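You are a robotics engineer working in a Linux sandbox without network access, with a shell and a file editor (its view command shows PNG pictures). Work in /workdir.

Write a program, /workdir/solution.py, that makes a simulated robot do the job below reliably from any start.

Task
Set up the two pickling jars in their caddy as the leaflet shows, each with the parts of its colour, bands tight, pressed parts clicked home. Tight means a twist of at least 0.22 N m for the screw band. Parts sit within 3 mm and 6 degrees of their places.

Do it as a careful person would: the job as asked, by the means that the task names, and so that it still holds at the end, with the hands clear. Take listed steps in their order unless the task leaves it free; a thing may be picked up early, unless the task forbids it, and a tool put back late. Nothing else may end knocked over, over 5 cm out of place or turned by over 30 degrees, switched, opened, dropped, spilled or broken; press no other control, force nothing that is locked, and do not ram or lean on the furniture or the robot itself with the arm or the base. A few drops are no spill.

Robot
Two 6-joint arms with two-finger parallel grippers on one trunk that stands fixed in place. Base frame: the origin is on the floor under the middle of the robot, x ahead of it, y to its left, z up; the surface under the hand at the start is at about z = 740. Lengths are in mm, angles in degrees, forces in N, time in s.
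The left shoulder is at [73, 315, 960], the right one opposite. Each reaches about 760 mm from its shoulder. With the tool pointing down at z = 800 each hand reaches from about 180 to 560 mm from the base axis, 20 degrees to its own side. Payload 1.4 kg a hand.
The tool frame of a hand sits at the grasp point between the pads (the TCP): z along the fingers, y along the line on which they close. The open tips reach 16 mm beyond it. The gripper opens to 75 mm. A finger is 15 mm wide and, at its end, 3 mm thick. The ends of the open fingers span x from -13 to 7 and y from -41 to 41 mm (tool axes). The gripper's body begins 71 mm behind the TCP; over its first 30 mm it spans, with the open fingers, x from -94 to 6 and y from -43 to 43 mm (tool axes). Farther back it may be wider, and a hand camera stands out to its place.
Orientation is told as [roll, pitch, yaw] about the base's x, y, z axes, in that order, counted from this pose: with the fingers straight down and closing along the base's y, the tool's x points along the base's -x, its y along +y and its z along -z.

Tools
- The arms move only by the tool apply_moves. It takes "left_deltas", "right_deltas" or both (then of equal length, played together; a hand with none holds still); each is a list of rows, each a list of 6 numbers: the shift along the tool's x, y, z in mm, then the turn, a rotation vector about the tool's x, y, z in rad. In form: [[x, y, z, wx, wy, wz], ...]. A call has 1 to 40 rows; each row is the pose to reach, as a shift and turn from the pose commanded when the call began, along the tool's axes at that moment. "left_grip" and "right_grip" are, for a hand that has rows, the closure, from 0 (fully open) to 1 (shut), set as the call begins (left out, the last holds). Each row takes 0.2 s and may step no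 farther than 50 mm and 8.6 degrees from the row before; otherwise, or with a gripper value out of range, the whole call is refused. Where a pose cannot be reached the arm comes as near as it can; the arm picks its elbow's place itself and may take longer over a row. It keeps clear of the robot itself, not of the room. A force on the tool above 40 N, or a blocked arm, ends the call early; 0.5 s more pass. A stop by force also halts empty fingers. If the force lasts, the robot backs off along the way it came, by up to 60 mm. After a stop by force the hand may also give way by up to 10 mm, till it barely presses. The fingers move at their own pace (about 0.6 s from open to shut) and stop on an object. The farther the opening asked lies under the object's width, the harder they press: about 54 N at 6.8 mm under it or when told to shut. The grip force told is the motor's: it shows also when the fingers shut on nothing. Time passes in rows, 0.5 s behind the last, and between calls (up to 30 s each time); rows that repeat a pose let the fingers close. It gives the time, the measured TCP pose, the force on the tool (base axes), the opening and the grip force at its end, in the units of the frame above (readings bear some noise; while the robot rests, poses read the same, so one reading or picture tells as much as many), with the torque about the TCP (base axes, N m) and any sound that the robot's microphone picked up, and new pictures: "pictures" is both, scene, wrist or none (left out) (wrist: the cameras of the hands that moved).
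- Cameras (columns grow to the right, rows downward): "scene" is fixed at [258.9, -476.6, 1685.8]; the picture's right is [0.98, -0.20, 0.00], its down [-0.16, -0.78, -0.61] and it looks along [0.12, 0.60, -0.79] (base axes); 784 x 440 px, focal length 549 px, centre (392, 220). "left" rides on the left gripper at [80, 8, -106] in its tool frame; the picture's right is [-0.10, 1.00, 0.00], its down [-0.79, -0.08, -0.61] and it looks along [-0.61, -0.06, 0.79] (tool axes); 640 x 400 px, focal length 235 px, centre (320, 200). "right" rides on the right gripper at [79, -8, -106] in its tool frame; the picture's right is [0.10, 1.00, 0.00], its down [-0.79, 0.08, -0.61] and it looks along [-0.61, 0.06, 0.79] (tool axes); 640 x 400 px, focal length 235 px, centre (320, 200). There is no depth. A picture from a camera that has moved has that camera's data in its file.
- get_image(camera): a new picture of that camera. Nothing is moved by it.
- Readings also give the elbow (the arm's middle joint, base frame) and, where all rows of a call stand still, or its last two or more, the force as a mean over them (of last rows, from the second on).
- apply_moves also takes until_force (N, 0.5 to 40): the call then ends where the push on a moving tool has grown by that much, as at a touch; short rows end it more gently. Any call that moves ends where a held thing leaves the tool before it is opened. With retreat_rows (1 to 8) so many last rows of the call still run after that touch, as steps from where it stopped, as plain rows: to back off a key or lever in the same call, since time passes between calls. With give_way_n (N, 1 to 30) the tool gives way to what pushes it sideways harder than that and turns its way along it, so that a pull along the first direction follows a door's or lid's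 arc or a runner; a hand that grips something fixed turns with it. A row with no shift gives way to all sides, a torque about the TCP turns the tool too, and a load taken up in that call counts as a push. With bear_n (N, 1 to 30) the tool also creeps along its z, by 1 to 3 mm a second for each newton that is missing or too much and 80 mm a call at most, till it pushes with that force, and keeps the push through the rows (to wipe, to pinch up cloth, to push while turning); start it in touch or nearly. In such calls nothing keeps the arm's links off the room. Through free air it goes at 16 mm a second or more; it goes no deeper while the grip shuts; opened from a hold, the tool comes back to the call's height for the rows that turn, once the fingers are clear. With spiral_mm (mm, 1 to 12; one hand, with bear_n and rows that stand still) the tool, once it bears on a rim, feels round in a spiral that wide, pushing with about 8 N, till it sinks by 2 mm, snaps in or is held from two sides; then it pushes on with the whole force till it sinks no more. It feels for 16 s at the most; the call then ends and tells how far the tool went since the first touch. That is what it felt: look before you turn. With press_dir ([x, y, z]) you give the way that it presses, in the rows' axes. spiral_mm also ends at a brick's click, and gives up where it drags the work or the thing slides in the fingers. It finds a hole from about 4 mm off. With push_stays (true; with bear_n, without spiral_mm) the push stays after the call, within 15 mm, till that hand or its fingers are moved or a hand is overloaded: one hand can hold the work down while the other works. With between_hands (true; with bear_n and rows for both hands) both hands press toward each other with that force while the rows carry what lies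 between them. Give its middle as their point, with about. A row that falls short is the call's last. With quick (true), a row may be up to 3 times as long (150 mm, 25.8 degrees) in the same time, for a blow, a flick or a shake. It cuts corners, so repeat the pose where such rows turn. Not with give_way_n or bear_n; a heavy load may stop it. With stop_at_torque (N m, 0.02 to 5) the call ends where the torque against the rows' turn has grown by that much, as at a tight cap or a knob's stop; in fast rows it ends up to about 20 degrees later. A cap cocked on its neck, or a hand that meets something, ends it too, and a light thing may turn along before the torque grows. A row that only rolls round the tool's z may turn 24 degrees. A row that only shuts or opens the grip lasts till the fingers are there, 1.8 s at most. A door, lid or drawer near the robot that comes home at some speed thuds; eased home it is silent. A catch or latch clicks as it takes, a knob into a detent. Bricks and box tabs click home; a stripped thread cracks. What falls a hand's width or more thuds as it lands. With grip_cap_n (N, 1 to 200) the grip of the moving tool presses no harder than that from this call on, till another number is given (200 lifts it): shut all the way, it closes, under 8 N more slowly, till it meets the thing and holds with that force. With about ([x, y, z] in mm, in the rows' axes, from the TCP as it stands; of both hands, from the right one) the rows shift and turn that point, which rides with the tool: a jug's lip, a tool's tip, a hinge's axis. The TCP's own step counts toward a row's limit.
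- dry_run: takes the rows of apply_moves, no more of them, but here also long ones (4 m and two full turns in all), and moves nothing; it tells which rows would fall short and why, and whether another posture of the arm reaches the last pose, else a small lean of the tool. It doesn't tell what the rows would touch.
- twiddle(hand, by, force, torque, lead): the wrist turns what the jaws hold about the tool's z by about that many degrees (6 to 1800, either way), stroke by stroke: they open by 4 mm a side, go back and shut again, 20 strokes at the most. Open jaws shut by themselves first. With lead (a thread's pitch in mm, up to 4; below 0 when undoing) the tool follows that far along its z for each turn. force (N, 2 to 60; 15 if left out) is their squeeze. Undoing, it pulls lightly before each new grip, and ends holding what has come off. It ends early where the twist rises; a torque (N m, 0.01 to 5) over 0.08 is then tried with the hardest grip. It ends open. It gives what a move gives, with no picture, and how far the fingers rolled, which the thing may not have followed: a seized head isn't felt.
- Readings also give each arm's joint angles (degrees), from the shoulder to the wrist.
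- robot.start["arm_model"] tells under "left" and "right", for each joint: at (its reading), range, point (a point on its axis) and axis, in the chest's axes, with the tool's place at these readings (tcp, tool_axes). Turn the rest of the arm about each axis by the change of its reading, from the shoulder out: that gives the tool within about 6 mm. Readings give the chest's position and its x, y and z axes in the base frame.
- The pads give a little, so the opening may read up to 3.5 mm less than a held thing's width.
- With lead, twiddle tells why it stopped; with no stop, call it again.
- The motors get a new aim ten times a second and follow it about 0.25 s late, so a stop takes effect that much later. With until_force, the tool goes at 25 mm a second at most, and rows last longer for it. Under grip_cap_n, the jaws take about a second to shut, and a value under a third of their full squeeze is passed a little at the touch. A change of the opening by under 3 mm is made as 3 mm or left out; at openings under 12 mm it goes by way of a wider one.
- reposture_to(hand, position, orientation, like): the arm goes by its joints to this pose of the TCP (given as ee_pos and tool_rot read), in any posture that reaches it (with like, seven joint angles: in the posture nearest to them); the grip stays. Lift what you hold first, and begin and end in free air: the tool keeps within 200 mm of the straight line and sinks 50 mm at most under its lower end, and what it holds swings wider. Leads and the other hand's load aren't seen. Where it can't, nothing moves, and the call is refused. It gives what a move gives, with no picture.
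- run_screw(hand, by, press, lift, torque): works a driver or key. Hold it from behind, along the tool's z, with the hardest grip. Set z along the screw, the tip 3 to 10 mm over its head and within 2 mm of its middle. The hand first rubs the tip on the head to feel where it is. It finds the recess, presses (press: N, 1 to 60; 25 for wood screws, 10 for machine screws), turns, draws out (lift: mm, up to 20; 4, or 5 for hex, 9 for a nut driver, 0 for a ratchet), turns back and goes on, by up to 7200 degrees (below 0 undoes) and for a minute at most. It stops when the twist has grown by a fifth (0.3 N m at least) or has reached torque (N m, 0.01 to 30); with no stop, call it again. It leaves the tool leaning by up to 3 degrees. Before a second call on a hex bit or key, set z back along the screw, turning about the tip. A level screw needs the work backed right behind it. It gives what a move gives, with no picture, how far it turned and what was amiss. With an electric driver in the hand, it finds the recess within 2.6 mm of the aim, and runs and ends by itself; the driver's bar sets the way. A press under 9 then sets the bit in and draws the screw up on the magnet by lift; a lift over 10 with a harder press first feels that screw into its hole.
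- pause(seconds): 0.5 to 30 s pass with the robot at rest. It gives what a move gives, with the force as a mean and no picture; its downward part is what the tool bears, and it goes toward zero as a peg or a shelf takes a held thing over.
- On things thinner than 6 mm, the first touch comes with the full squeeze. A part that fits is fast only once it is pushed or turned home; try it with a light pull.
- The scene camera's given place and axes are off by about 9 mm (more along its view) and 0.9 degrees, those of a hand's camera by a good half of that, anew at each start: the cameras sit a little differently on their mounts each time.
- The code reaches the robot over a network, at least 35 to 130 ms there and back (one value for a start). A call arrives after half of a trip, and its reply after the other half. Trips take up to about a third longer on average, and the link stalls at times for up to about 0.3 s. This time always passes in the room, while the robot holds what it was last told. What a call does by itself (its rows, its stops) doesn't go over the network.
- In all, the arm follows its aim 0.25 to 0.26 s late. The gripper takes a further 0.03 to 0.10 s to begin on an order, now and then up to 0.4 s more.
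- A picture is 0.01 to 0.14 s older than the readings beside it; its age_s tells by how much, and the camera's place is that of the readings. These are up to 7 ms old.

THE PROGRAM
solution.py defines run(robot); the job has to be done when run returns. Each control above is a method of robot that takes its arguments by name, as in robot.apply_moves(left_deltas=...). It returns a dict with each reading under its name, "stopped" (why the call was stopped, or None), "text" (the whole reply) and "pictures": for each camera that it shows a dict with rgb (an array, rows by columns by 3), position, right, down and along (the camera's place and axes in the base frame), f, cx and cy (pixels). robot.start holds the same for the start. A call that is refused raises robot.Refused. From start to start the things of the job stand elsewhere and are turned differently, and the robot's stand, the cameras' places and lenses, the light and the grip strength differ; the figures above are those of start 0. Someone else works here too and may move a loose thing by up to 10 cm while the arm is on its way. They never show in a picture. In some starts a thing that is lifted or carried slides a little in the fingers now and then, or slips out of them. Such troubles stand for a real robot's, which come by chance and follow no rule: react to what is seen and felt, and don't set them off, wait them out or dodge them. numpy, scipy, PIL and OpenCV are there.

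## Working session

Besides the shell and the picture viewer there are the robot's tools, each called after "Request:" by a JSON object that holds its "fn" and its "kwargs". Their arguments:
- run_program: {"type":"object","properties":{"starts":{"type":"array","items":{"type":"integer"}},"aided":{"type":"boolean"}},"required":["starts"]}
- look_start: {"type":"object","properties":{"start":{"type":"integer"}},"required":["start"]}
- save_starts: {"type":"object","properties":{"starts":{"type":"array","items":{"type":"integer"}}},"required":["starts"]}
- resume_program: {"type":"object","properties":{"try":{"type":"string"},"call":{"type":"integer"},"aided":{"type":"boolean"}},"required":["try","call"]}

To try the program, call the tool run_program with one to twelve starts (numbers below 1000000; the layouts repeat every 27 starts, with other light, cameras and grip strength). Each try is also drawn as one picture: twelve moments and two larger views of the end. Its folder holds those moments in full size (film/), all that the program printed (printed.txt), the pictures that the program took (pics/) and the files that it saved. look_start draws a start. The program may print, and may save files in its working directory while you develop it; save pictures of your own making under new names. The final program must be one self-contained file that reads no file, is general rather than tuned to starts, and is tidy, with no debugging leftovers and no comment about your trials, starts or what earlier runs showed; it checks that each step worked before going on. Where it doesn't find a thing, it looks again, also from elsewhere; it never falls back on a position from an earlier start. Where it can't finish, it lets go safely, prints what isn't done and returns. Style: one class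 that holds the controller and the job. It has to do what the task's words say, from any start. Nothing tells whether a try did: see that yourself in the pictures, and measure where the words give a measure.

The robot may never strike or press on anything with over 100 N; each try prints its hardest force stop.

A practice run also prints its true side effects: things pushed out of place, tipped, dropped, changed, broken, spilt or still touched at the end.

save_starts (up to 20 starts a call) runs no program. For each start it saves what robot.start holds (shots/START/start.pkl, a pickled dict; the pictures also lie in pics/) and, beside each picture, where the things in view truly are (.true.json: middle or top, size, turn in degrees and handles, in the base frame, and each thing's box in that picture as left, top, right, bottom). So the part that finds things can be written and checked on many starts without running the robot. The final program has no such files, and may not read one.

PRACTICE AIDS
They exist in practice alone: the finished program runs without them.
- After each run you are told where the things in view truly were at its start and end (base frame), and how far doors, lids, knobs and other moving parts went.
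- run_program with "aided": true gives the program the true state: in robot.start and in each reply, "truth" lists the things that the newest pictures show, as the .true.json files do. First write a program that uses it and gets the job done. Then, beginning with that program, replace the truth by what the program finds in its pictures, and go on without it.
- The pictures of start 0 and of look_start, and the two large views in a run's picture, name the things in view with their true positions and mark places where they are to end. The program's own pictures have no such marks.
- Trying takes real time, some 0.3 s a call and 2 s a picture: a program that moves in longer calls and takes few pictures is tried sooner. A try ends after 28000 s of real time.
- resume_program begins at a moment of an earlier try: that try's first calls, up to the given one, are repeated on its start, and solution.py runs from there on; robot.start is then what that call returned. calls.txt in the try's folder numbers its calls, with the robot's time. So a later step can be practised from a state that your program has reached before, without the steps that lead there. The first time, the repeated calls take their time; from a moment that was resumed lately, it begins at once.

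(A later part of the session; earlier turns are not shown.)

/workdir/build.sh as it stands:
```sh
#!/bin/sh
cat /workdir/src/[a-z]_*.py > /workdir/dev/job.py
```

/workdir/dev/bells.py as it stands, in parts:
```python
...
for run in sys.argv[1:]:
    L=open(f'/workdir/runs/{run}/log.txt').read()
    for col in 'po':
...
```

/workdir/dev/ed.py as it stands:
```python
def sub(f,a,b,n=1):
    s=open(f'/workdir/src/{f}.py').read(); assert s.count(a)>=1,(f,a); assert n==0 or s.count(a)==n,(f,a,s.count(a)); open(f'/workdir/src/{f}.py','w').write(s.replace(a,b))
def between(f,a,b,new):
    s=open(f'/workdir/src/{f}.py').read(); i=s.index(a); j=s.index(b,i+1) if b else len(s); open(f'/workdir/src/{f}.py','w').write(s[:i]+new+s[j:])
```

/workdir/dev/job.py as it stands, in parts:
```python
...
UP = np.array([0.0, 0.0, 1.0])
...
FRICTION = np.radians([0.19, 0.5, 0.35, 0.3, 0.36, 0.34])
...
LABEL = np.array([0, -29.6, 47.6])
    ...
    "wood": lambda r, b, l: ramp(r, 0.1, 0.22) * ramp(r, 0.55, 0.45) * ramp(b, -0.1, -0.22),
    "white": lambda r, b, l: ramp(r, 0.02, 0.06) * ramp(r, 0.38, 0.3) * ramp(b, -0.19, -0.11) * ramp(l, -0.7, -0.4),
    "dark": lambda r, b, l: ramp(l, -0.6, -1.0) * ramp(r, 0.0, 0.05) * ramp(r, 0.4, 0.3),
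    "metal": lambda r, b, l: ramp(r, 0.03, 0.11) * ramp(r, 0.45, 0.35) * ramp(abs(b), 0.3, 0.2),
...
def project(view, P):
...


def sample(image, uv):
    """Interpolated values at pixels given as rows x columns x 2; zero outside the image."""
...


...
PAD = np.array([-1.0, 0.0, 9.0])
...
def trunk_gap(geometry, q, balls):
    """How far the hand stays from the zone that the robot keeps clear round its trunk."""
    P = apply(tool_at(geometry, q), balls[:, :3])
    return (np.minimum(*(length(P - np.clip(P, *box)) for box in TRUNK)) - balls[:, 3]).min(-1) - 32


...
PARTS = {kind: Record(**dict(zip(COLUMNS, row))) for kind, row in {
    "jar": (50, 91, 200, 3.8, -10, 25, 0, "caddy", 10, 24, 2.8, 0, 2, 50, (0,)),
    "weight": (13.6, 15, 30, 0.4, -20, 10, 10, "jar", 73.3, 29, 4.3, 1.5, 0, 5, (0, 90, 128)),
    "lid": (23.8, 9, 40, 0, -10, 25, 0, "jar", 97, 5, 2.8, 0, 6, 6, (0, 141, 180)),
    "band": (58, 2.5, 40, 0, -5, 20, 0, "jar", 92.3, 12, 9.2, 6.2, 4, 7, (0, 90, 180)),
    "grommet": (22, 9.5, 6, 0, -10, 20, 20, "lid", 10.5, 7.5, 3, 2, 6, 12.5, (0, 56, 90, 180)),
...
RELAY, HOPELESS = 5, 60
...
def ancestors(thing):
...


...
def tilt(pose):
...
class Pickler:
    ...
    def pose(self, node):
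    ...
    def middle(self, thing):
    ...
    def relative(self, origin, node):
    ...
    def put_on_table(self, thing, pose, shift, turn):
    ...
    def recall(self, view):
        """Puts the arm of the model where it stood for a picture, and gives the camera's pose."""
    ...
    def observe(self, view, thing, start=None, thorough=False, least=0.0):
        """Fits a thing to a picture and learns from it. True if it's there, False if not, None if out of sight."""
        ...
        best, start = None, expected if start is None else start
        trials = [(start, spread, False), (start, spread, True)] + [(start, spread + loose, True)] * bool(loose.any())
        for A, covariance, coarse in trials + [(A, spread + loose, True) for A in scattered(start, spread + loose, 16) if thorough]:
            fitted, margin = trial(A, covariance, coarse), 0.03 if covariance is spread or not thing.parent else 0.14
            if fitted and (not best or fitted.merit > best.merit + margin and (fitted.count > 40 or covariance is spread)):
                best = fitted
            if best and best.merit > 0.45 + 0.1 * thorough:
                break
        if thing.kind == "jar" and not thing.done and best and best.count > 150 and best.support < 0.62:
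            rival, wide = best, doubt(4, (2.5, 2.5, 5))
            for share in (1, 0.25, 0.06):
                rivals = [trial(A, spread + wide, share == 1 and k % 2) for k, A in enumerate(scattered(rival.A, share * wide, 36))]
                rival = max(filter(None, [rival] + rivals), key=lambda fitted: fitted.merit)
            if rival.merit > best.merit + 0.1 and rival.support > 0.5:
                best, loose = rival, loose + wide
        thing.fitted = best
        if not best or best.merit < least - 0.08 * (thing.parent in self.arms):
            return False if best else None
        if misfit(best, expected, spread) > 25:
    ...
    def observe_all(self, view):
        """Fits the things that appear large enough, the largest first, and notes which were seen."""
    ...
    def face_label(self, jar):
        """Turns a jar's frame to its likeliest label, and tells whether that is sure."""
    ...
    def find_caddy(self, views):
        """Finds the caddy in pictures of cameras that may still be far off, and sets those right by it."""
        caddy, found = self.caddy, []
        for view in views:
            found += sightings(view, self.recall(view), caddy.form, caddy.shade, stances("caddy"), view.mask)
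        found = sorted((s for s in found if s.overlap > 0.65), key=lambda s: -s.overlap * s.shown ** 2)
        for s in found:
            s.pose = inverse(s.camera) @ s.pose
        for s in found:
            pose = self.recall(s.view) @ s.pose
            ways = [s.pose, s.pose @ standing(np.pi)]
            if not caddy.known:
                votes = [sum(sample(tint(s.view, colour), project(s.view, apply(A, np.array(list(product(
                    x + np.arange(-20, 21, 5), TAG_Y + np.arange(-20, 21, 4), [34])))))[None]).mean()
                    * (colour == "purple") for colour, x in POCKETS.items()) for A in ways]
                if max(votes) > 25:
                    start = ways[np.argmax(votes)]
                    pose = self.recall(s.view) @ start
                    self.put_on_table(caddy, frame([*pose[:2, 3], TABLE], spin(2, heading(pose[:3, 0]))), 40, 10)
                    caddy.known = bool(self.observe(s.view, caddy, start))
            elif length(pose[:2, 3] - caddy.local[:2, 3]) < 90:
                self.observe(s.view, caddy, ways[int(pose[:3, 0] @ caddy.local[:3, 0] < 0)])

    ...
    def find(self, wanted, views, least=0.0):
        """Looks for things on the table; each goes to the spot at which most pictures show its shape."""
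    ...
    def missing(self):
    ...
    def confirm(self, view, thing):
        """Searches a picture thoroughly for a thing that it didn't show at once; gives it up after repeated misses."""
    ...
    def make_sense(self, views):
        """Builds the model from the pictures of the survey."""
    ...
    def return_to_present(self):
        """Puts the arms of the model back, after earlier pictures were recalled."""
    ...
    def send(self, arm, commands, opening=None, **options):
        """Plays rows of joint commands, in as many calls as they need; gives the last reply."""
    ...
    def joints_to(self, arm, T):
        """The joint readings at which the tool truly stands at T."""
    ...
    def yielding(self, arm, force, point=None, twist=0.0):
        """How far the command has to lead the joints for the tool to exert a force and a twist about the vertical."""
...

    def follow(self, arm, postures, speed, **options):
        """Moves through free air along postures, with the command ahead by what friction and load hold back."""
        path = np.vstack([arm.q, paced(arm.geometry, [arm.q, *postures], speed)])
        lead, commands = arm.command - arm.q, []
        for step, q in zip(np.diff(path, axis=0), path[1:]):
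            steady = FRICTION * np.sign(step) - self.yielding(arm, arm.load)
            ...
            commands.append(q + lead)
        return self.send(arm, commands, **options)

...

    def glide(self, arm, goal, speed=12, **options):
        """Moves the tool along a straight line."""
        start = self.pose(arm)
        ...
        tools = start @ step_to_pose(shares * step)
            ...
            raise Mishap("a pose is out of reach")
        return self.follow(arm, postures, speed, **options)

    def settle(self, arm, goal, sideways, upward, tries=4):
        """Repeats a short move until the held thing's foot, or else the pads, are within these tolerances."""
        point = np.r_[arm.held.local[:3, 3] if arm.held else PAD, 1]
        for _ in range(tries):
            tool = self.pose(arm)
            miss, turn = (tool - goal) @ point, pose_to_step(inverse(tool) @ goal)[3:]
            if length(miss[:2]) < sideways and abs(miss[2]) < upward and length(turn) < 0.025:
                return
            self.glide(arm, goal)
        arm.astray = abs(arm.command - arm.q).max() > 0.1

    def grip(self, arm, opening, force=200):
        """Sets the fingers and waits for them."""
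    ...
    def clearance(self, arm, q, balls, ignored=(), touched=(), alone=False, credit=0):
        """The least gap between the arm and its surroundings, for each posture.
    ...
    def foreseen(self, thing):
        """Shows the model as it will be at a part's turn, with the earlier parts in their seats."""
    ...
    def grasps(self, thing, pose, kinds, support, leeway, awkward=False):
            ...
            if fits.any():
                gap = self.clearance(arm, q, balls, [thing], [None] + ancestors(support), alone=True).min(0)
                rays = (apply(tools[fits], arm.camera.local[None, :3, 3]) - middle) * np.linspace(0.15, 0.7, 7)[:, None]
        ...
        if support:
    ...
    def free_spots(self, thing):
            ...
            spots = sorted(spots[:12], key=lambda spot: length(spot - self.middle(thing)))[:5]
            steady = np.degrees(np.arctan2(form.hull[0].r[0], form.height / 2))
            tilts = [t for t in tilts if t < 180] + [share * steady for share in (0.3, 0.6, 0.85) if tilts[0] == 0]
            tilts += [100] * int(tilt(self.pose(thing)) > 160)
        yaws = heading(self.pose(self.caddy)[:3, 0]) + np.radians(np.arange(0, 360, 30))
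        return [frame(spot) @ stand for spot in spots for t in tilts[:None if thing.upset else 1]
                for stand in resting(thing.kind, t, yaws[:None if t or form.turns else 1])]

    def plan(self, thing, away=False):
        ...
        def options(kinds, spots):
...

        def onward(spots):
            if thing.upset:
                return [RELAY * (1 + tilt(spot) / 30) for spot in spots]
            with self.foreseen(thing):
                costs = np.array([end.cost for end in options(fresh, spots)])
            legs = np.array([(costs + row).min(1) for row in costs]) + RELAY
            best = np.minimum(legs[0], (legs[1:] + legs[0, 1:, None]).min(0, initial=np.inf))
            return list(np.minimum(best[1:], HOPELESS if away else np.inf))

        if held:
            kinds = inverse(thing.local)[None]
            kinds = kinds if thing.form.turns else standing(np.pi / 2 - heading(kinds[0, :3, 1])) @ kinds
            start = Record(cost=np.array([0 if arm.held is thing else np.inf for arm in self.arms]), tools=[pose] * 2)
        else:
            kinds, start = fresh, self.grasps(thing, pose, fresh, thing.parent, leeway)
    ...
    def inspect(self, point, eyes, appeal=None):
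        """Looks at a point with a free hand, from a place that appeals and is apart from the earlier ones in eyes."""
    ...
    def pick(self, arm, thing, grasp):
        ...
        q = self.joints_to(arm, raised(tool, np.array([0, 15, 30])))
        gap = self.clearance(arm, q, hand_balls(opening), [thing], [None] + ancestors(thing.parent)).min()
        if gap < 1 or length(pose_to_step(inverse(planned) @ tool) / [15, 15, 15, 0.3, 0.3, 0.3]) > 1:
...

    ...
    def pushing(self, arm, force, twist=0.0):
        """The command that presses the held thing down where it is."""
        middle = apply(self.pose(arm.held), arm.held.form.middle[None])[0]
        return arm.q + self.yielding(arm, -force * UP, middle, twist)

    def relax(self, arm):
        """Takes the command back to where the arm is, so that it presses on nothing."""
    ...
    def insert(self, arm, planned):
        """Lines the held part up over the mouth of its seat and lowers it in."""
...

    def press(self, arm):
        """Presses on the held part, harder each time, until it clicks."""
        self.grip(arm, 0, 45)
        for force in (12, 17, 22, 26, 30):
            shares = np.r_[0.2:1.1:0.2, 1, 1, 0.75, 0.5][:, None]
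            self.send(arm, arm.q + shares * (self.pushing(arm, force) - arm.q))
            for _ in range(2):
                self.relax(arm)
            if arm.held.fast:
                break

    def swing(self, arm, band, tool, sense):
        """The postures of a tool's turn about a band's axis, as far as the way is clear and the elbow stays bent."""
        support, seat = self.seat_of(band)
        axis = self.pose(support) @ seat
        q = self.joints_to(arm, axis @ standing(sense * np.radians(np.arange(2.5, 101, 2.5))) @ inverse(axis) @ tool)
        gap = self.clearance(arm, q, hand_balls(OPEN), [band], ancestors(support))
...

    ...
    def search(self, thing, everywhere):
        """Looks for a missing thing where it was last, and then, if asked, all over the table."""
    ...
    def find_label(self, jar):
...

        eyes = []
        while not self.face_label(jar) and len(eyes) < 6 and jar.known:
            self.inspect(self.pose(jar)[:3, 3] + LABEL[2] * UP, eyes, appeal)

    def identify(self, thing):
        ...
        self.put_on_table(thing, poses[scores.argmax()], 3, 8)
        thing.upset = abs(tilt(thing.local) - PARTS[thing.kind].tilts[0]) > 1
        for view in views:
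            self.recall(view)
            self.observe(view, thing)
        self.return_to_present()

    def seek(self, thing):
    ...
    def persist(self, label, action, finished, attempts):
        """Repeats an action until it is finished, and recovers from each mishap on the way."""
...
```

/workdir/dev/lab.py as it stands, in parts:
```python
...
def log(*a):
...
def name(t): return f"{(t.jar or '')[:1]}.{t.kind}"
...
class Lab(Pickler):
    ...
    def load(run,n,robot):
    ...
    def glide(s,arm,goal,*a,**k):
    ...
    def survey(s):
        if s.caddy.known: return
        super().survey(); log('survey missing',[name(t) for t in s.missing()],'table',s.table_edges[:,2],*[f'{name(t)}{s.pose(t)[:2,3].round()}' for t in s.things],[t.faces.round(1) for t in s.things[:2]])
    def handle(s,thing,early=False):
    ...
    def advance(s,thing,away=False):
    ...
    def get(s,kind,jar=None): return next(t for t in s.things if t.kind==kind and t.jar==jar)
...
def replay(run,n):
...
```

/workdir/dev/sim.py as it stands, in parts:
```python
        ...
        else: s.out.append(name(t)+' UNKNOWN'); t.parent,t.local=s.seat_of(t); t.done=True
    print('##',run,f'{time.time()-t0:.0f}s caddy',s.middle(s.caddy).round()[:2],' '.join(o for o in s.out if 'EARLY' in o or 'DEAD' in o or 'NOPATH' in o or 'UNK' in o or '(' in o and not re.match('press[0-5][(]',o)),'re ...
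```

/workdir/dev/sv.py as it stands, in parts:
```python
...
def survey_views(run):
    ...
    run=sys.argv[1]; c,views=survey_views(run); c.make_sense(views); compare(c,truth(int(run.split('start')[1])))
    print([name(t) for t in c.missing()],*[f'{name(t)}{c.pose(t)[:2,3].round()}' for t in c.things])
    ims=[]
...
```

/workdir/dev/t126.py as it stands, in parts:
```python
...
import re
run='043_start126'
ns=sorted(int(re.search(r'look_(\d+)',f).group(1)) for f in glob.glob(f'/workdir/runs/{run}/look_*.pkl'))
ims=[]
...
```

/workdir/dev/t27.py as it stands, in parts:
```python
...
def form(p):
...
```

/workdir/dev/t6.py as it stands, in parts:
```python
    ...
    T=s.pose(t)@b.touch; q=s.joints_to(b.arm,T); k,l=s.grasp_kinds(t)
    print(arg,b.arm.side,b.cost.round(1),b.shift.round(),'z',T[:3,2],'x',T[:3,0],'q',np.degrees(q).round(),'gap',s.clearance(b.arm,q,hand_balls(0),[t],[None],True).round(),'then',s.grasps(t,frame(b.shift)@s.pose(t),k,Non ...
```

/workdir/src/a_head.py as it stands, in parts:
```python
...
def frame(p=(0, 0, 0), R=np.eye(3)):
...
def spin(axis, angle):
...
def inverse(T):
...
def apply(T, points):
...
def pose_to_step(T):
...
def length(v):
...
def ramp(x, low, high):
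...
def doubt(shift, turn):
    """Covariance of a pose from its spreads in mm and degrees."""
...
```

View /workdir/v/a.png

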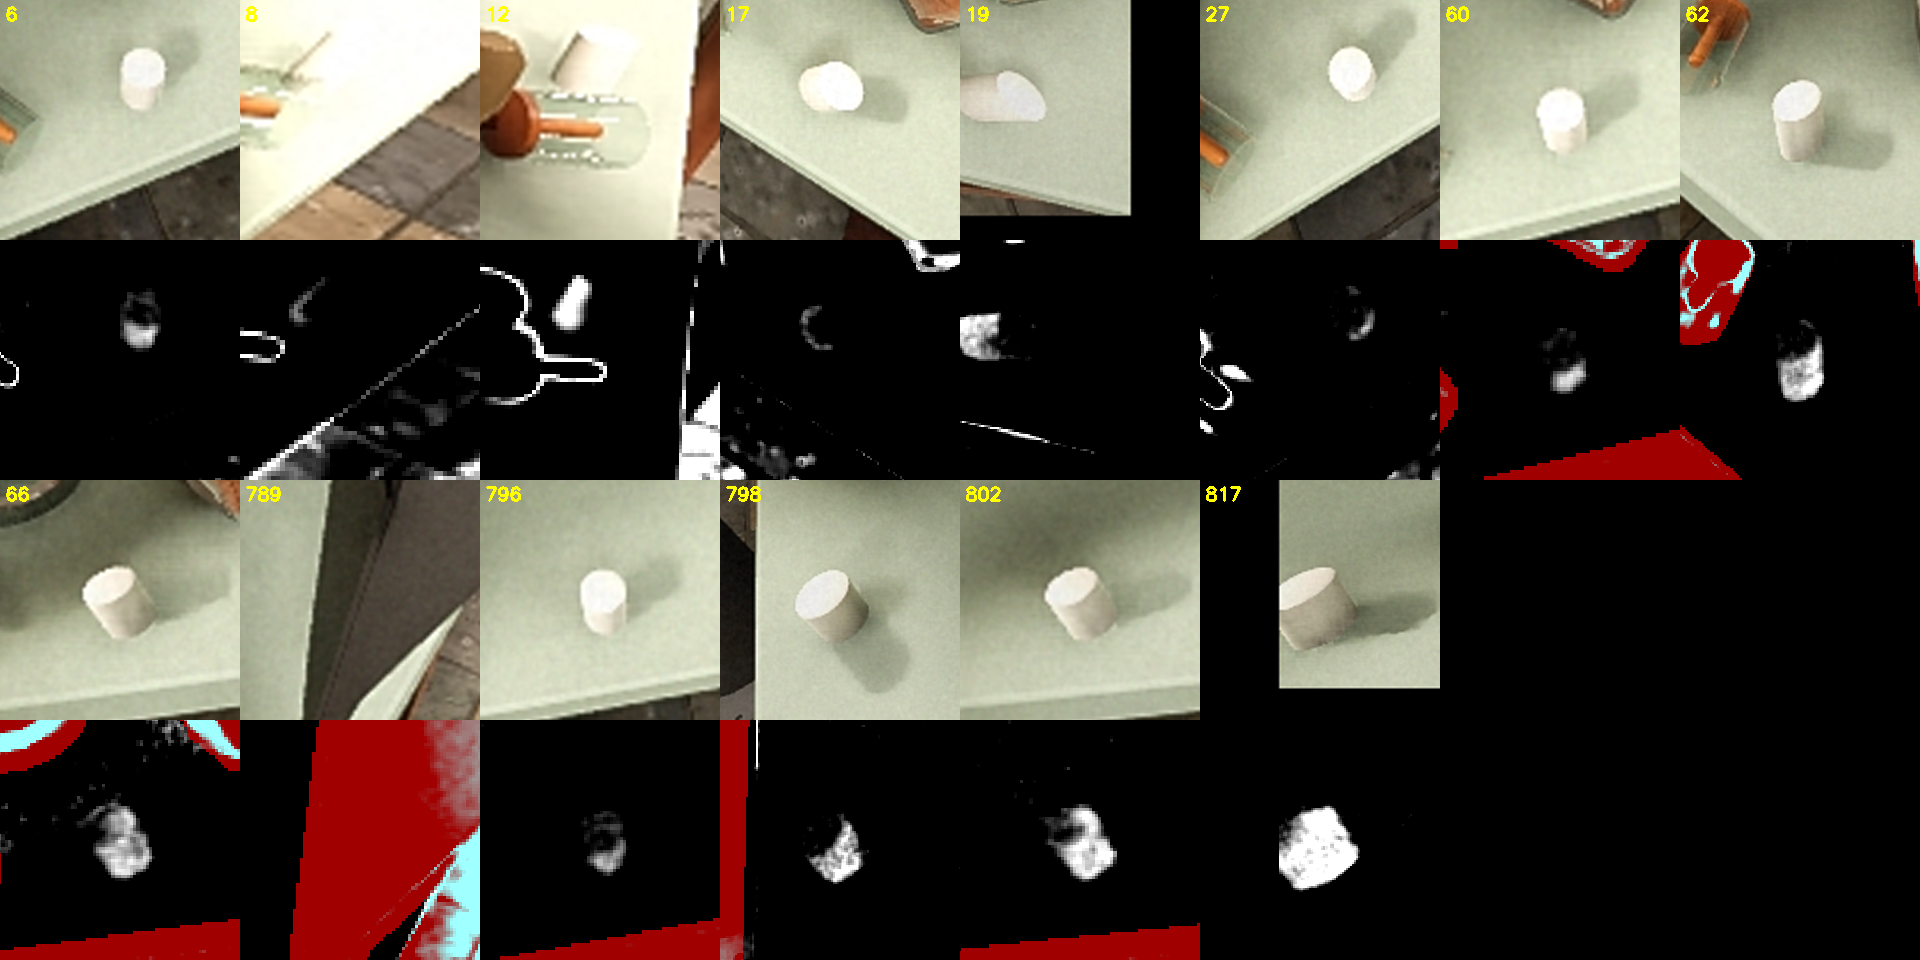

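```bash
cd /workdir/dev; cat > t126b.py <<'E'
from lab import *
run='043_start126'
for n in (6,17,19,27,60,62,66,796,798,802):
    c,arm,v=replay(run,n); cam=c.recall(v); uv=project(v,apply(inverse(cam),np.array([[304,-441,770.]])))[0]
    x,y=uv.round().astype(int); R=14; w=np.s_[max(y-R,0):y+R,max(x-R,0):x+R]; r=v.ratios[w].astype(float).reshape(-1,3); rgb=v.rgb[w].reshape(-1,3)
    top=r[:,2]>np.percentile(r[:,2],90); print(n,'top',np.median(r[top],0).round(3),np.median(rgb[top],0),'around',np.median(r,0).round(3),np.median(rgb,0))
E
python t126b.py; cat cache.py; cat fa.py | head -40; ls ../v/cache | wc -l
```

```text
6 top [0.02 0.1  0.21] [247. 247. 241.] around [ 0.   -0.    0.02] [209. 214. 188.]
17 top [0.01 0.1  0.17] [255. 255. 255.] around [-0.   -0.01  0.  ] [222. 227. 200.]
19 top [0.   0.01 0.01] [199. 202. 179.] around [ 0.   -0.   -0.01] [195.5 199.  176. ]
27 top [0.01 0.04 0.07] [225. 225. 207.] around [-0.   -0.01  0.  ] [210. 215. 188.]
60 top [0.02 0.12 0.21] [255. 255. 253.] around [ 0.   -0.01 -0.01] [205. 209. 182.]
62 top [0.02 0.11 0.3 ] [244. 243. 237.] around [0.02 0.   0.02] [193. 192. 169.]
66 top [0.03 0.15 0.6 ] [250.5 246.  233. ] around [ 0.02 -0.    0.04] [150.  150.5 122.5]
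796 top [0.02 0.1  0.22] [251. 250. 243.] around [ 0.   -0.01 -0.02] [194. 199. 173.]
798 top [0.02 0.06 0.22] [236. 234. 221.] around [0.01 0.05 0.13] [233. 231. 216.]
802 top [0.03 0.14 0.52] [239. 237. 223.] around [ 0.01 -0.    0.03] [156.5 157.  130. ]
# cache.py RUN.. : replays surveys and keeps model + views for quick tests
from sv import *
os.makedirs('/workdir/v/cache',exist_ok=True)
def cached(run):
    c,views=pickle.load(open(f'/workdir/v/cache/{run}.pkl','rb'))
    for t in c.things: t.form=SHAPES[t.kind]
    for v in views: v.tints={}
    return c,views
if __name__=='__main__':
  for run in sys.argv[1:]:
    c,views=survey_views(run); views=views[:12]; c.make_sense(views)
    for v in views: v.tints={}
    pickle.dump((c,views),open(f'/workdir/v/cache/{run}.pkl','wb'))
from lab import *
import sys
def test(run,n):
    c,arm,v=replay(run,n); c.robot=None
    c.snap=lambda arm:v
    def fa(view,t):
        b=c.middle(t); s=t.fitted.support; t0=time.time(); Pickler.find_anew(c,view,t)
        if t.seen and length(c.middle(t)-b)>0.5: print(run,n,name(t),f'support {s:.2f}->{t.fitted.support:.2f} moved {length(c.middle(t)-b):.1f}',c.middle(t).round(),f'{time.time()-t0:.2f}s')
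        else: stats.append(time.time()-t0)
    c.find_anew=fa
    Pickler.look(c,arm)
stats=[]
for run in sys.argv[1:]:
    ns=sorted(int(f.split('_')[-1][:-4]) for f in glob.glob(f'/workdir/runs/{run}/look_*.pkl'))[12:]
    for n in ns[:150]: test(run,n)
    print(run,'vain',len(stats),sum(stats)); stats.clear()
59
```

```bash
cd /workdir/dev; cat sv.py; cp -r ../src ../src_v5; cat > e1.py <<'E'
from ed import *
sub('c_vision','''    "white": lambda r, b, l: ramp(r, 0.02, 0.06) * ramp(r, 0.38, 0.3) * ramp(b, -0.19, -0.11) * ramp(l, -0.7, -0.4),
''','''    "white": lambda r, b, l: ramp(r, 0.38, 0.3) * np.maximum(ramp(r, 0.02, 0.06) * ramp(b, -0.19, -0.11) * ramp(l, -0.7, -0.4),
                                                             ramp(b, 0.05, 0.09) * ramp(l, 0.06, 0.14)),
''')
# trunk
sub('d_hand','.min(-1) - 32','.min(-1) - 28')
sub('g_plan','gap = self.clearance(arm, q, balls, [thing], [None] + ancestors(support), alone=True).min(0)','gap = self.clearance(arm, q, balls, [thing], [None] + ancestors(support), True, 8 * awkward).min(0)')
sub('h_work','[thing], [None] + ancestors(thing.parent)).min()','[thing], [None] + ancestors(thing.parent), credit=8).min()')
# righting
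sub('g_plan','''            steady = np.degrees(np.arctan2(form.hull[0].r[0], form.height / 2))
            tilts = [t for t in tilts if t < 180] + [share * steady for share in (0.3, 0.6, 0.85) if tilts[0] == 0]
            tilts += [100] * int(tilt(self.pose(thing)) > 160)
''','''            steady = np.degrees(np.arctan2(form.hull[0].r[0], 0.65 * form.height))
            tilts = [t for t in tilts if t < 180] + [share * steady for share in (0.3, 0.6, 0.85) if tilts[0] == 0]
            tilts += [100, 180] * int(tilt(self.pose(thing)) > 160)
''')
sub('g_plan','yaws[:None if t or form.turns else 1]','yaws[:None if t % 180 or form.turns else 1]')
between('g_plan','        def onward(spots):','        if held:\n','''        def onward(spots):
            with self.foreseen(thing):
                costs = np.array([end.cost for end in options(fresh, spots)])
            legs = np.array([(costs + row).min(1) for row in costs]) + RELAY
            best = legs[0, 1:] + (np.inf if thing.righting else 0)
            if thing.upset:
                askew = np.array([abs(tilt(spot) - part.tilts[0]) for spot in spots])
                righted = askew < min(part.tilts[1] - part.tilts[0], 90) - 1
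                best = np.where(righted, RELAY * (1 + askew / 30), np.minimum(best, 2 * HOPELESS + askew / 10))
            for _ in range(1 + thing.upset):
                best = np.minimum(best, (legs[1:, 1:] + best).min(1, initial=np.inf))
            return list(np.minimum(best, HOPELESS if away and not thing.upset else np.inf))

''')
# bell ends, label loop
sub('i_job','''        while not self.face_label(jar) and len(eyes) < 6 and jar.known:
            self.inspect(self.pose(jar)[:3, 3] + LABEL[2] * UP, eyes, appeal)
''','''        for _ in range(6):
            if not self.face_label(jar) and jar.known:
                self.inspect(self.pose(jar)[:3, 3] + LABEL[2] * UP, eyes, appeal)
        self.face_label(jar)

    def find_mouth(self, bell):
        """Looks at the ends of a fallen bell, and turns it round in the model if the one dark within is its top."""
        def facing(eye):
            way = eye - self.middle(bell)
            return way @ self.pose(bell)[:3, 2] / length(way)

        eyes, mouth = [], np.zeros(3)
        for _ in range(4):
            if length(mouth) < 0.9 and bell.known:
                view = self.inspect(self.middle(bell), eyes, lambda eye: 4 * ramp(abs(facing(eye)), 0.3, 0.7))
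                end = facing(self.pose(view.arm.camera)[:3, 3])
                rings = spin(2, np.arange(24) * np.pi / 12)[:, :, 0] * [[[10]], [[6.5]]] + (end > 0) * bell.form.height * UP
                P = apply(self.relative(view.arm.camera, bell)[0], rings)
                rim, within = np.log(sample(view.rgb, project(view, P)).mean(-1) + 4).mean(1)
                weight = bool(bell.seen) * ramp(abs(end), 0.3, 0.5) * np.sign(end)
                mouth += weight * np.clip((rim - within - 0.2) / 0.15, -1, 1) * self.pose(bell)[:3, 2]
        if bell.known and mouth @ self.pose(bell)[:3, 2] > 0:
            self.put_on_table(bell, bell.local @ frame(bell.form.height * UP, spin(1, np.pi)), 2, 4)
''')
sub('i_job','''        thing.upset = abs(tilt(thing.local) - PARTS[thing.kind].tilts[0]) > 1
        for view in views:
            self.recall(view)
            self.observe(view, thing)
        self.return_to_present()
''','''        for view in views:
            self.recall(view)
            self.observe(view, thing)
        self.return_to_present()
        if thing.kind == "bell":
            self.find_mouth(thing)
        thing.upset = not thing.known or abs(tilt(thing.local) - PARTS[thing.kind].tilts[0]) > 3
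''')
E
python e1.py; ../build.sh; cat > reg.py <<'E'
# reg.py RUN.. : surveys replayed with the present code, against the logged survey
from sv import *
import re
for run in sys.argv[1:]:
    t0=time.time(); c,views=survey_views(run); c.make_sense(views[:14])
    line=next((l for l in open(f'/workdir/runs/{run}/log.txt') if l.startswith('survey missing')),'')
    old=[(n.split('.')[1],np.array([float(x),float(y)])) for n,x,y in re.findall(r'(\w?\.\w+)\[ *(-?[\d.]+) +(-?[\d.]+)\]',line)]
    new=[f'{name(t)}{c.pose(t)[:2,3].round()}' for t in c.things if t.known and min([length(c.pose(t)[:2,3]-p) for k,p in old if k==t.kind] or [99])>8]
    print(run,'was',line[15:line.find(' table')],'now missing',[name(t) for t in c.missing()],'differs',new,c.leaflet[:2,3].round() if c.leaflet is not None else None,f'{time.time()-t0:.0f}s',flush=True)
E
(python reg.py 043_start126 $(cd ../runs; ls -d 043_start1[01]*) > /tmp/reg1.txt 2>&1 &); sleep 100; cat /tmp/reg1.txt
```

```text
# sv.py RUN : replays the survey of a Lab run with the present code, draws overlays
from lab import *
def survey_views(run):
    first=min(int(f.split('_')[-1][:-4]) for f in glob.glob(f'/workdir/runs/{run}/state_*.pkl'))
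    ns=sorted(n for n in (int(f.split('_')[-1][:-4]) for f in glob.glob(f'/workdir/runs/{run}/look_*.pkl')) if n<=first)
    c=None; views=[]
    for n in ns:
        b,side,pic=pickle.load(open(f'/workdir/runs/{run}/look_{n}.pkl','rb')); s=Lab.thaw(zlib.decompress(b)); pic['rgb']=cv2.imdecode(pic['rgb'],1)
        if c is None:
            c=s
            for a in c.arms: a.green=np.array([0,-.18,4.7])
            for t in c.things: t.sought=False
        i=SIDES.index(side); a=c.arms[i]; c.assume(a,s.arms[i].q,s.arms[i].slack); a.opening=s.arms[i].opening
        views.append(c.new_view(a,pic))
    return c,views
if __name__=='__main__':
    run=sys.argv[1]; c,views=survey_views(run); c.make_sense(views); compare(c,truth(int(run.split('start')[1])))
    print([name(t) for t in c.missing()],*[f'{name(t)}{c.pose(t)[:2,3].round()}' for t in c.things])
    ims=[]
    for v in views: c.observe_all(v); ims.append(overlay(c,v,1))
    sheet(ims,3)
043_start126 was ['o.bell'] now missing [] differs ['o.bell[ 302. -442.]', '.caddy[ 469. -143.]'] [ 711. -153.] 9s
043_start103 was [] now missing [] differs [] [702. -21.] 8s
043_start104 was [] now missing [] differs [] [ 696. -139.] 8s
043_start105 was [] now missing [] differs [] [ 734. -209.] 9s
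043_start106 was [] now missing [] differs [] [757.  -9.] 9s
043_start107 was [] now missing [] differs [] [ 776. -251.] 8s
043_start108 was [] now missing [] differs [] [636. 113.] 8s
043_start109 was [] now missing [] differs [] [ 699. -105.] 9s
043_start110 was [] now missing [] differs [] [680. 179.] 8s
043_start111 was [] now missing [] differs [] [ 769. -211.] 9s
043_start112 was [] now missing [] differs [] [676.  -2.] 10s
```

```bash
cd /workdir/dev; (python reg.py $(cd ../runs; ls -d 041_start* 039_start*) > /tmp/reg2.txt 2>&1 &) ; cat > lag.py <<'E'
from lab import *
import re
for run in sys.argv[1:]:
    D={0:[],1:[]}
    for f in glob.glob(f'/workdir/runs/{run}/look_*.pkl'):
        b,side,pic=pickle.load(open(f,'rb')); c=pickle.loads(zlib.decompress(b)); i=SIDES.index(side); a=c.arms[i]
        if a.astray or a.load.any(): continue
        D[i].append(np.r_[np.degrees(a.command-a.q),a.slack,int(re.search(r'look_(\d+)',f).group(1))])
    for i in D:
        X=np.array(D[i]); s=''
        for j in range(6):
            p,m=X[X[:,6+j]>0.9,j],X[X[:,6+j]<-0.9,j]
            s+=f' J{j}: +{np.median(p):.2f}({p.std():.2f}) {np.median(m):.2f}({m.std():.2f})'
        print(run[-3:],i,len(X),s)
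    if '104' in run:
        X=np.array(D[1]); X=X[X[:,-1].argsort()]
        for x in X[(X[:,-1]>690)&(X[:,-1]<850)]: print(int(x[-1]),x[:6].round(2),x[6:12].round(1))
E
python lag.py 043_start103 043_start104 043_start105 043_start107 043_start110 043_start126 2>&1 | cut -c1-220
```

```text
103 0 49  J0: +0.30(0.11) -0.19(0.12) J1: +0.45(0.39) -0.79(0.83) J2: +0.13(0.46) -0.68(0.59) J3: +0.51(0.42) -0.30(0.39) J4: +0.15(0.19) -0.02(0.21) J5: +0.19(0.12) -0.03(0.15)
103 1 92  J0: +0.18(0.11) -0.21(0.10) J1: +0.59(0.37) -0.63(0.53) J2: +0.30(0.44) -0.54(0.43) J3: +0.21(0.34) -0.22(0.30) J4: +0.19(0.18) -0.24(0.17) J5: +0.22(0.17) -0.11(0.19)
104 0 20  J0: +0.24(0.06) -0.26(0.09) J1: +0.54(0.24) -0.61(0.21) J2: +0.29(0.20) -0.24(0.36) J3: +0.13(0.36) -0.30(0.32) J4: +0.35(0.26) -0.17(0.16) J5: +0.24(0.18) -0.26(0.16)
104 1 194  J0: +0.16(0.08) -0.19(0.11) J1: +0.57(0.50) -1.13(0.77) J2: +0.44(0.71) -0.37(0.55) J3: +0.25(0.41) -0.50(0.48) J4: +0.27(0.18) -0.06(0.18) J5: +0.25(0.21) -0.09(0.19)
692 [-0.16 -1.09 -0.23  0.03  0.01 -0.21] [-1. -1. -1.  1.  1. -1.]
694 [ 0.02  0.81 -0.8   0.65 -0.15 -0.02] [ 1. -1. -1.  1. -1. -1.]
701 [-0.12 -0.04 -1.45  0.93  0.39  0.63] [ 0.5 -0.9  1.  -0.6  0.5  0.5]
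706 [-0.23  0.69 -0.5   0.23  0.35  0.11] [-0.5 -0.4  1.  -1.   1.   1. ]
722 [-0.06  0.73 -0.72  0.62  0.1  -0.07] [ 0.1  1.  -1.   1.  -0.  -0. ]
778 [ 0.25  0.07  0.27 -0.54 -0.15 -0.14] [ 1.  1. -1. -1. -1. -1.]
781 [ 0.19 -1.44  0.87 -0.5  -0.18  0.32] [ 1.  -1.   1.  -1.  -0.5 -0.5]
810 [0.02 0.19 0.09 0.29 0.02 0.05] [ 0.2  1.  -1.   1.  -0.9 -1. ]
813 [-0.32 -1.08  0.43 -0.17  0.36  0.36] [-1. -1.  1. -1.  1.  1.]
816 [-0.29 -1.5   0.84 -0.49  0.27  0.24] [-1. -1.  1. -1.  1.  1.]
839 [-0.    0.49 -0.62  0.82  0.1   0.05] [-0.1  1.  -1.   1.  -0.5 -0.5]
842 [ 0.14 -1.78  1.13 -0.8  -0.33 -0.46] [ 1. -1.  1. -1. -1. -1.]
844 [ 0.11 -1.6   0.99 -0.77 -0.05 -0.29] [ 1. -1.  1. -1. -1. -1.]
105 0 18  J0: +0.15(0.11) -0.17(0.08) J1: +0.61(0.21) -0.60(0.19) J2: +0.29(0.25) -0.42(0.20) J3: +0.30(0.25) -0.29(0.17) J4: +0.17(0.14) -0.01(0.15) J5: +0.19(0.13) -0.27(0.18)
105 1 130  J0: +0.15(0.11) -0.26(0.11) J1: +0.67(0.46) -0.77(0.41) J2: +0.32(0.32) -0.42(0.39) J3: +0.12(0.34) -0.37(0.33) J4: +0.24(0.19) -0.18(0.19) J5: +0.23(0.18) -0.06(0.19)
107 0 52  J0: +0.07(0.16) -0.27(0.12) J1: +0.61(0.31) -0.88(0.52) J2: +0.45(0.48) -0.09(0.53) J3: +0.10(0.32) -0.55(0.38) J4: +0.30(0.24) -0.04(0.30) J5: +0.17(0.26) -0.16(0.16)
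107 1 145  J0: +0.06(0.21) -0.27(0.22) J1: +0.57(0.43) -0.81(0.61) J2: +0.22(0.37) -0.31(0.52) J3: +0.35(0.37) -0.25(0.38) J4: +0.10(0.27) -0.30(0.27) J5: +0.16(0.17) -0.20(0.23)
110 0 102  J0: +0.21(0.16) -0.16(0.11) J1: +0.54(0.27) -0.67(0.49) J2: +0.24(0.33) -0.30(0.41) J3: +0.11(0.32) -0.22(0.29) J4: +0.15(0.23) -0.15(0.19) J5: +0.12(0.22) -0.19(0.19)
110 1 30  J0: +0.20(0.10) -0.11(0.08) J1: +0.89(0.52) -0.57(0.64) J2: +0.02(0.44) -0.53(0.26) J3: +0.36(0.25) -0.10(0.35) J4: +0.13(0.19) -0.13(0.10) J5: +0.31(0.19) -0.25(0.24)
126 0 52  J0: +0.21(0.08) -0.12(0.10) J1: +0.54(0.30) -0.87(0.31) J2: +0.58(0.38) 0.01(0.45) J3: +-0.12(0.37) -0.37(0.49) J4: +0.46(0.24) -0.14(0.21) J5: +0.12(0.23) -0.32(0.18)
126 1 111  J0: +0.25(0.09) -0.16(0.13) J1: +0.58(0.30) -0.71(0.46) J2: +0.26(0.39) -0.42(0.48) J3: +0.22(0.33) -0.11(0.36) J4: +0.23(0.19) -0.17(0.16) J5: +0.28(0.19) -0.26(0.17)
```

```bash
cd /workdir/dev; grep -n -B32 -A12 "MISHAP \[96[0-9]\]" ../runs/043_start107/log.txt | cut -c1-190 | tail -52; cat /tmp/reg1.txt | tail -1; cat /tmp/reg2.txt
```

```text
882-    glide 940 miss [-0.18 -0.17 -4.16] 0.3 F [2.1 0.  0.8]
883-    glide 941 miss [-0.19  0.02 -2.65] 0.3 F [2.6 0.3 1. ]
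884-    glide 942 miss [-0.43 -0.27 -3.14] 0.3 F [ 2.2  0.6 -0.4]
885-    glide 943 miss [-0.85 -0.31 -1.87] 0.3 F [ 0.3  0.  -0.4]
886-    glide 944 miss [-0.78  0.08  0.2 ] 0.3 F [-4.  -0.5 -1.3]
887-    glide 945 miss [-0.71  0.56  0.33] 0.4 F [-0.4  0.6 -0.6]
888-    glide 946 miss [-0.11  0.46 -0.19] 0.2 F [ 1.4  0.2 -0.3]
889-  settle [942-946] 0.7 1.5 off [-0.3  1.1 13.4] tilt 0.2 F [ 1.4  0.2 -0.3] Mz -0.01 w 20.5
890-   look 947: p.lid!(29,1.00,0.34) p.airlock(139,0.48,0.77) p.bell(91,1.00,0.70) off [-0.1  1.2 13.6] tilt 0.2
891-  insert [928-947] off [-0.1  1.2 13.6] tilt 0.2 F [ 1.4  0.2 -0.3] Mz -0.01 w 20.5
892-    glide 950 miss [0.46 0.13 1.28] 0.5 F [-2.9 -1.  -1.1]
893-   look 951: p.lid!(26,1.00,0.31) p.airlock(130,0.43,0.75) p.bell(82,1.00,0.79)
894-  leave [947-951]  F [-2.9 -1.  -1.1] Mz 0.0 w 31.7
895-== p.bell at call 951 t 1605.4 real 51256
896- DONE p.bell [ 0.1  0.7 -0.1] tilt 0.5 
897-== o.bell at call 951 t 1605.4 real 51256
898- plan o.bell right cost 9.2 [ 718. -215.  780.] yaw 70 lean -25 -> seat [ 558. -270.  927.] yaw 12 lean -25 (3.3s)
899-   look 954: o.bell(77,1.00,0.74)
900-    glide 955 miss [-0.87  4.68 -1.92] 0.6 F [-3.5 -0.1 -0.6]
901-    glide 956 miss [-0.42  4.56 -3.5 ] 0.6 F [3.  1.6 0.2]
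902-    glide 957 miss [0.02 3.59 0.49] 0.4 F [-1.3  0.8  0.6]
903-    glide 958 miss [0.26 3.8  0.78] 0.4 F [ 3.7  0.6 -1.1]
904-  settle [954-958] 3 10  F [ 3.7  0.6 -1.1] Mz 0.03 w 37.4
905-    glide 959 miss [-0.14  2.89  1.99] 0.2 F [-1.2  0.2 -0.2]
906-   look 960: o.bell(90,0.86,0.70)
907-    glide 961 miss [1.2  3.1  3.67] 0.6 F [ 0.4  0.  -0.1]
908-    glide 962 miss [-0.83  2.79 -1.81] 0.4 F [ 0.9 -0.1  0.6]
909-    glide 963 miss [-1.15  2.72 -5.41] 0.4 F [ 2.   0.7 -0.5]
910-    glide 964 miss [-1.68  2.27 -5.87] 0.5 F [ 0.2 -0.5 -0.1]
911-    glide 965 miss [-2.85  1.99 -6.15] 0.8 F [-2.3 -0.3 -0.8]
912-    glide 966 miss [-0.94  1.67 -3.33] 0.2 F [ 4.1  1.4 -1. ]
913-  settle [960-966] 1.0 0.9 6  F [ 4.1  1.4 -1. ] Mz 0.0 w 37.4
914:MISHAP [968] o.bell: the fingers missed it ['pick', 'g', 'close_on']
915-    glide 972 miss [-0.05 -0.27 -6.6 ] 0.4 F [ 3.4  0.9 -0.5]
916-  recover [968-972]  F [ 3.4  0.9 -0.5] Mz -0.03 w 10.1
917-== o.bell at call 972 t 1638.9 real 51283
918-  inspect [ 723. -212.  755.]
919-   look 975: p.airlock(119,0.47,0.78) o.bell!(39,1.00,0.12)
920-  inspect [ 723. -212.  755.]
921-   look 977: o.airlock(173,0.78,0.69) o.bell!(38,1.00,0.15)
922-  inspect [ 723. -212.  740.]
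923-   look 979:
924-  inspect [ 723. -212.  740.]
925-   look 981:
926-  inspect [ 723. -212.  740.]
043_start118 was [] now missing [] differs [] [619. 138.] 8s
039_start79 was [] now missing [] differs [] [753. -15.] 9s
039_start80 was [] now missing [] differs [] [ 772. -246.] 10s
```

```bash
cd /workdir/dev; cat > e2.py <<'E'
from ed import *
sub('f_move','''    def glide(self, arm, goal, speed=12, **options):
        """Moves the tool along a straight line."""''','''    def glide(self, arm, goal, speed=12, beyond=0.0):
        """Moves the tool along a straight line, and the joints by so much beyond its end."""''')
sub('f_move','return self.follow(arm, postures, speed, **options)','return self.follow(arm, postures + shares * beyond, speed)')
sub('f_move','def follow(self, arm, postures, speed, **options):','def follow(self, arm, postures, speed):')
sub('f_move','return self.send(arm, commands, **options)','return self.send(arm, commands)')
sub('f_move','''        """Repeats a short move until the held thing's foot, or else the pads, are within these tolerances."""
        point = np.r_[arm.held.local[:3, 3] if arm.held else PAD, 1]
''','''        """Repeats a short move until the held thing's foot, or else the pads, are within these tolerances.

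        A joint that sticks is aimed farther each time.
        """
        point, error, beyond = np.r_[arm.held.local[:3, 3] if arm.held else PAD, 1], np.zeros(6), np.zeros(6)
''')
sub('f_move','''                return
            self.glide(arm, goal)
''','''                return
            last, error = error, self.joints_to(arm, goal) - arm.q
            beyond = (beyond + 0.6 * error * ramp(abs(error), 0, 2 * FRICTION)) * (error * last > 0.6 * last ** 2)
            self.glide(arm, goal, beyond=np.clip(beyond, -3 * FRICTION, 3 * FRICTION))
''')
between('h_work','    def press(self, arm):','    def swing','''    def press(self, arm):
        """Presses on the held part, harder each time, until it clicks; a hard push wobbles, in case it binds."""
        self.grip(arm, 0, 45)
        for force in (12, 17, 22, 26, 30):
            ways = spin(2, np.linspace(0, 2 * np.pi, 10 * (force > 22)))[:, :, 0]
            middle = self.middle(arm.held)
            wobble = self.yielding(arm, self.chance.uniform(2, 4) * ways - force * UP, middle)
            rise, fall = np.linspace(0.2, 1, 5), [1, 1, 0.7, min(8 / force, 0.5)]
            lead = self.pushing(arm, force) - arm.q
            self.send(arm, arm.q + np.vstack([np.outer(rise, lead), wobble, np.outer(fall, lead)]))
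            for _ in range(2):
                self.relax(arm)
            if arm.held.fast:
                break

''')
sub('h_work','''        middle = apply(self.pose(arm.held), arm.held.form.middle[None])[0]
        return arm.q + self.yielding(arm, -force * UP, middle, twist)''','''        return arm.q + self.yielding(arm, -force * UP, self.middle(arm.held), twist)''')
sub('h_work','''            middle = self.middle(arm.held)
            wobble = self.yielding(arm, self.chance.uniform(2, 4) * ways - force * UP, middle)
''','''            wobble = self.yielding(arm, self.chance.uniform(2, 4) * ways - force * UP, self.middle(arm.held))
''')
sub('e_model','''        if thing.kind == "jar" and not thing.done and best and best.count > 150 and best.support < 0.62:
            rival, wide = best, doubt(4, (2.5, 2.5, 5))
''','''        slid = thorough and thing.parent in self.arms
        if best and best.support < 0.62 and (slid or thing.kind == "jar" and not thing.done and best.count > 150):
            rival, wide = best, 1.5 * loose if slid else doubt(4, (2.5, 2.5, 5))
''')
E
python e2.py; ../build.sh; grep -n "glide(.*=\|follow(.*=" ../src/*.py; cat > slid.py <<'E'
from lab import *
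nm=sys.argv[1]
for a in sys.argv[2:]:
    if ':' in a: run,n=a.split(':')
    else: n=a
    for seed in range(3):
        c,arm,v=replay(run,n); c.chance=np.random.default_rng(seed); c.observe_all(v); t=next(t for t in c.things if name(t)==nm); s=t.fitted.support; L=t.local; t0=time.time()
        c.confirm(v,t); d=pose_to_step(inverse(L)@t.local)
        print(n,f'{s:.2f}->{t.fitted.support:.2f} clearest {t.clearest+.35:.2f}',d[:3].round(1),np.degrees(d[3:]).round(),f'{time.time()-t0:.1f}s')
E
python slid.py p.bell 043_start126:718 726 736 749
```

```text
../src/f_move.py:91:    def glide(self, arm, goal, speed=12, beyond=0.0):
../src/f_move.py:114:            self.glide(arm, goal, beyond=np.clip(beyond, -3 * FRICTION, 3 * FRICTION))
718 0.41->0.73 clearest 0.69 [ 8.7 -2.2  9.1] [ -4. -16.   0.] 0.7s
718 0.41->0.74 clearest 0.69 [ 8.7 -2.2  9.1] [ -4. -16.   0.] 0.7s
718 0.41->0.72 clearest 0.69 [ 8.7 -2.2  9.1] [ -4. -16.   0.] 0.7s
726 0.40->0.73 clearest 0.69 [ 9.9 -2.6  9. ] [ -4. -16.   0.] 0.7s
726 0.40->0.74 clearest 0.69 [ 9.9 -2.6  9. ] [ -4. -16.   0.] 0.7s
726 0.40->0.74 clearest 0.69 [ 9.8 -2.6  9.1] [ -4. -16.   0.] 0.7s
736 0.42->0.73 clearest 0.69 [10.4 -2.7  9. ] [ -4. -16.   0.] 0.7s
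736 0.42->0.73 clearest 0.69 [10.4 -2.8  9. ] [ -4. -16.   0.] 0.7s
736 0.42->0.73 clearest 0.69 [10.4 -2.7  9. ] [ -4. -16.   0.] 0.7s
749 0.40->0.75 clearest 0.69 [ 9.6 -2.4  9.1] [ -4. -16.   0.] 0.7s
749 0.40->0.75 clearest 0.69 [ 9.6 -2.4  9.1] [ -4. -16.   0.] 0.7s
749 0.40->0.73 clearest 0.69 [ 9.5 -2.5  9.1] [ -4. -15.   0.] 0.2s
```

```bash
cd /workdir; cat /tmp/reg2.txt; cat > solution.py <<'E'
import sys; sys.path.insert(0,'/workdir/dev')
from lab import *
Lab.verbose=2
def run(robot):
    if robot.start['t']<1195:
        c=Lab.load('043_start104',774,robot); t=c.get('cap','purple'); c.persist('cap',lambda:c.advance(t),lambda:t.done,5)
    else:
        c=Lab.load('043_start109',699,robot); t=c.get('bell','purple'); c.persist('bell',lambda:c.advance(t),lambda:t.done,7)
    print(t.done)
E
```

```text
039_start79 was [] now missing [] differs [] [753. -15.] 9s
039_start80 was [] now missing [] differs [] [ 772. -246.] 10s
039_start81 was [] now missing [] differs [] [638. 113.] 8s
039_start82 was [] now missing [] differs [] [702. -91.] 10s
039_start83 was [] now missing [] differs [] [682. 179.] 10s
039_start84 was [] now missing [] differs [] [ 769. -212.] 10s
039_start85 was [] now missing [] differs [] [685.   5.] 10s
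039_start86 was [] now missing [] differs [] [648. -60.] 10s
039_start87 was [] now missing [] differs [] [ 714. -231.] 9s
```

Request:
{"fn": "resume_program", "kwargs": {"try": "043_start104", "call": 774}}

```text
start 104: the program ran to its end; ended at 1333 s after 104 calls; force stops 0; side effects: none; picture: runs/046_start104/film.png
truly, at the start (base frame, mm): jar caddy middle [545.0, -111.0, 757.0], turned -85.0 degrees; cabbage jar middle [690.0, 156.0, 791.0], turned 10.0 degrees; pickle weight middle [494.0, 283.0, 754.0], turned -173.0 degrees; purple jar lid middle [398.0, 179.0, 749.0], turned -99.0 degrees; float bell middle [353.0, 29.0, 755.0], turned -2.0 degrees; carrot jar middle [378.0, -561.0, 791.0], turned -104.0 degrees; pickle weight middle [501.0, -347.0, 754.0], turned -107.0 degrees; orange jar lid middle [365.0, -339.0, 749.0], turned 62.0 degrees; float bell middle [370.0, -220.0, 755.0], turned -3.0 degrees; wooden tamper middle [313.0, -182.0, 803.0], turned -105.0 degrees; screw band middle [417.0, 54.0, 747.0], turned 75.0 degrees; purple grommet middle [322.0, 196.0, 748.0], turned 4.0 degrees; purple airlock middle [406.0, -116.0, 756.0], turned 176.0 degrees; purple dust cap middle [638.0, 242.0, 747.0], turned 145.0 degrees; screw band middle [311.0, -85.0, 747.0], turned -48.0 degrees; orange grommet middle [646.0, -293.0, 748.0], turned -75.0 degrees
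truly, at the end (base frame, mm): jar caddy middle [544.0, -112.0, 757.0], turned -85.0 degrees; cabbage jar middle [538.0, -44.0, 801.0], turned -85.0 degrees; pickle weight middle [538.0, -44.0, 837.0], turned 147.0 degrees; purple jar lid middle [538.0, -45.0, 856.0], turned -124.0 degrees; float bell middle [536.0, -47.0, 901.0], turned -12.0 degrees; carrot jar middle [550.0, -178.0, 801.0], turned -85.0 degrees; pickle weight middle [550.0, -178.0, 837.0], turned -87.0 degrees; orange jar lid middle [550.0, -179.0, 856.0], turned 109.0 degrees; float bell middle [551.0, -179.0, 901.0], turned -42.0 degrees; wooden tamper middle [313.0, -182.0, 803.0], turned -105.0 degrees; screw band middle [538.0, -44.0, 849.0], turned -30.0 degrees; purple grommet middle [538.0, -45.0, 866.0], turned -25.0 degrees; purple airlock middle [538.0, -45.0, 890.0], turned -164.0 degrees; purple dust cap middle [538.0, -45.0, 916.0], turned 103.0 degrees; screw band middle [550.0, -178.0, 849.0], turned 178.0 degrees; orange grommet middle [550.0, -179.0, 866.0], turned -51.0 degrees
cap: stopped in row 12 (right hand): the arm was blocked; the commanded pose is now the measured one
True
```

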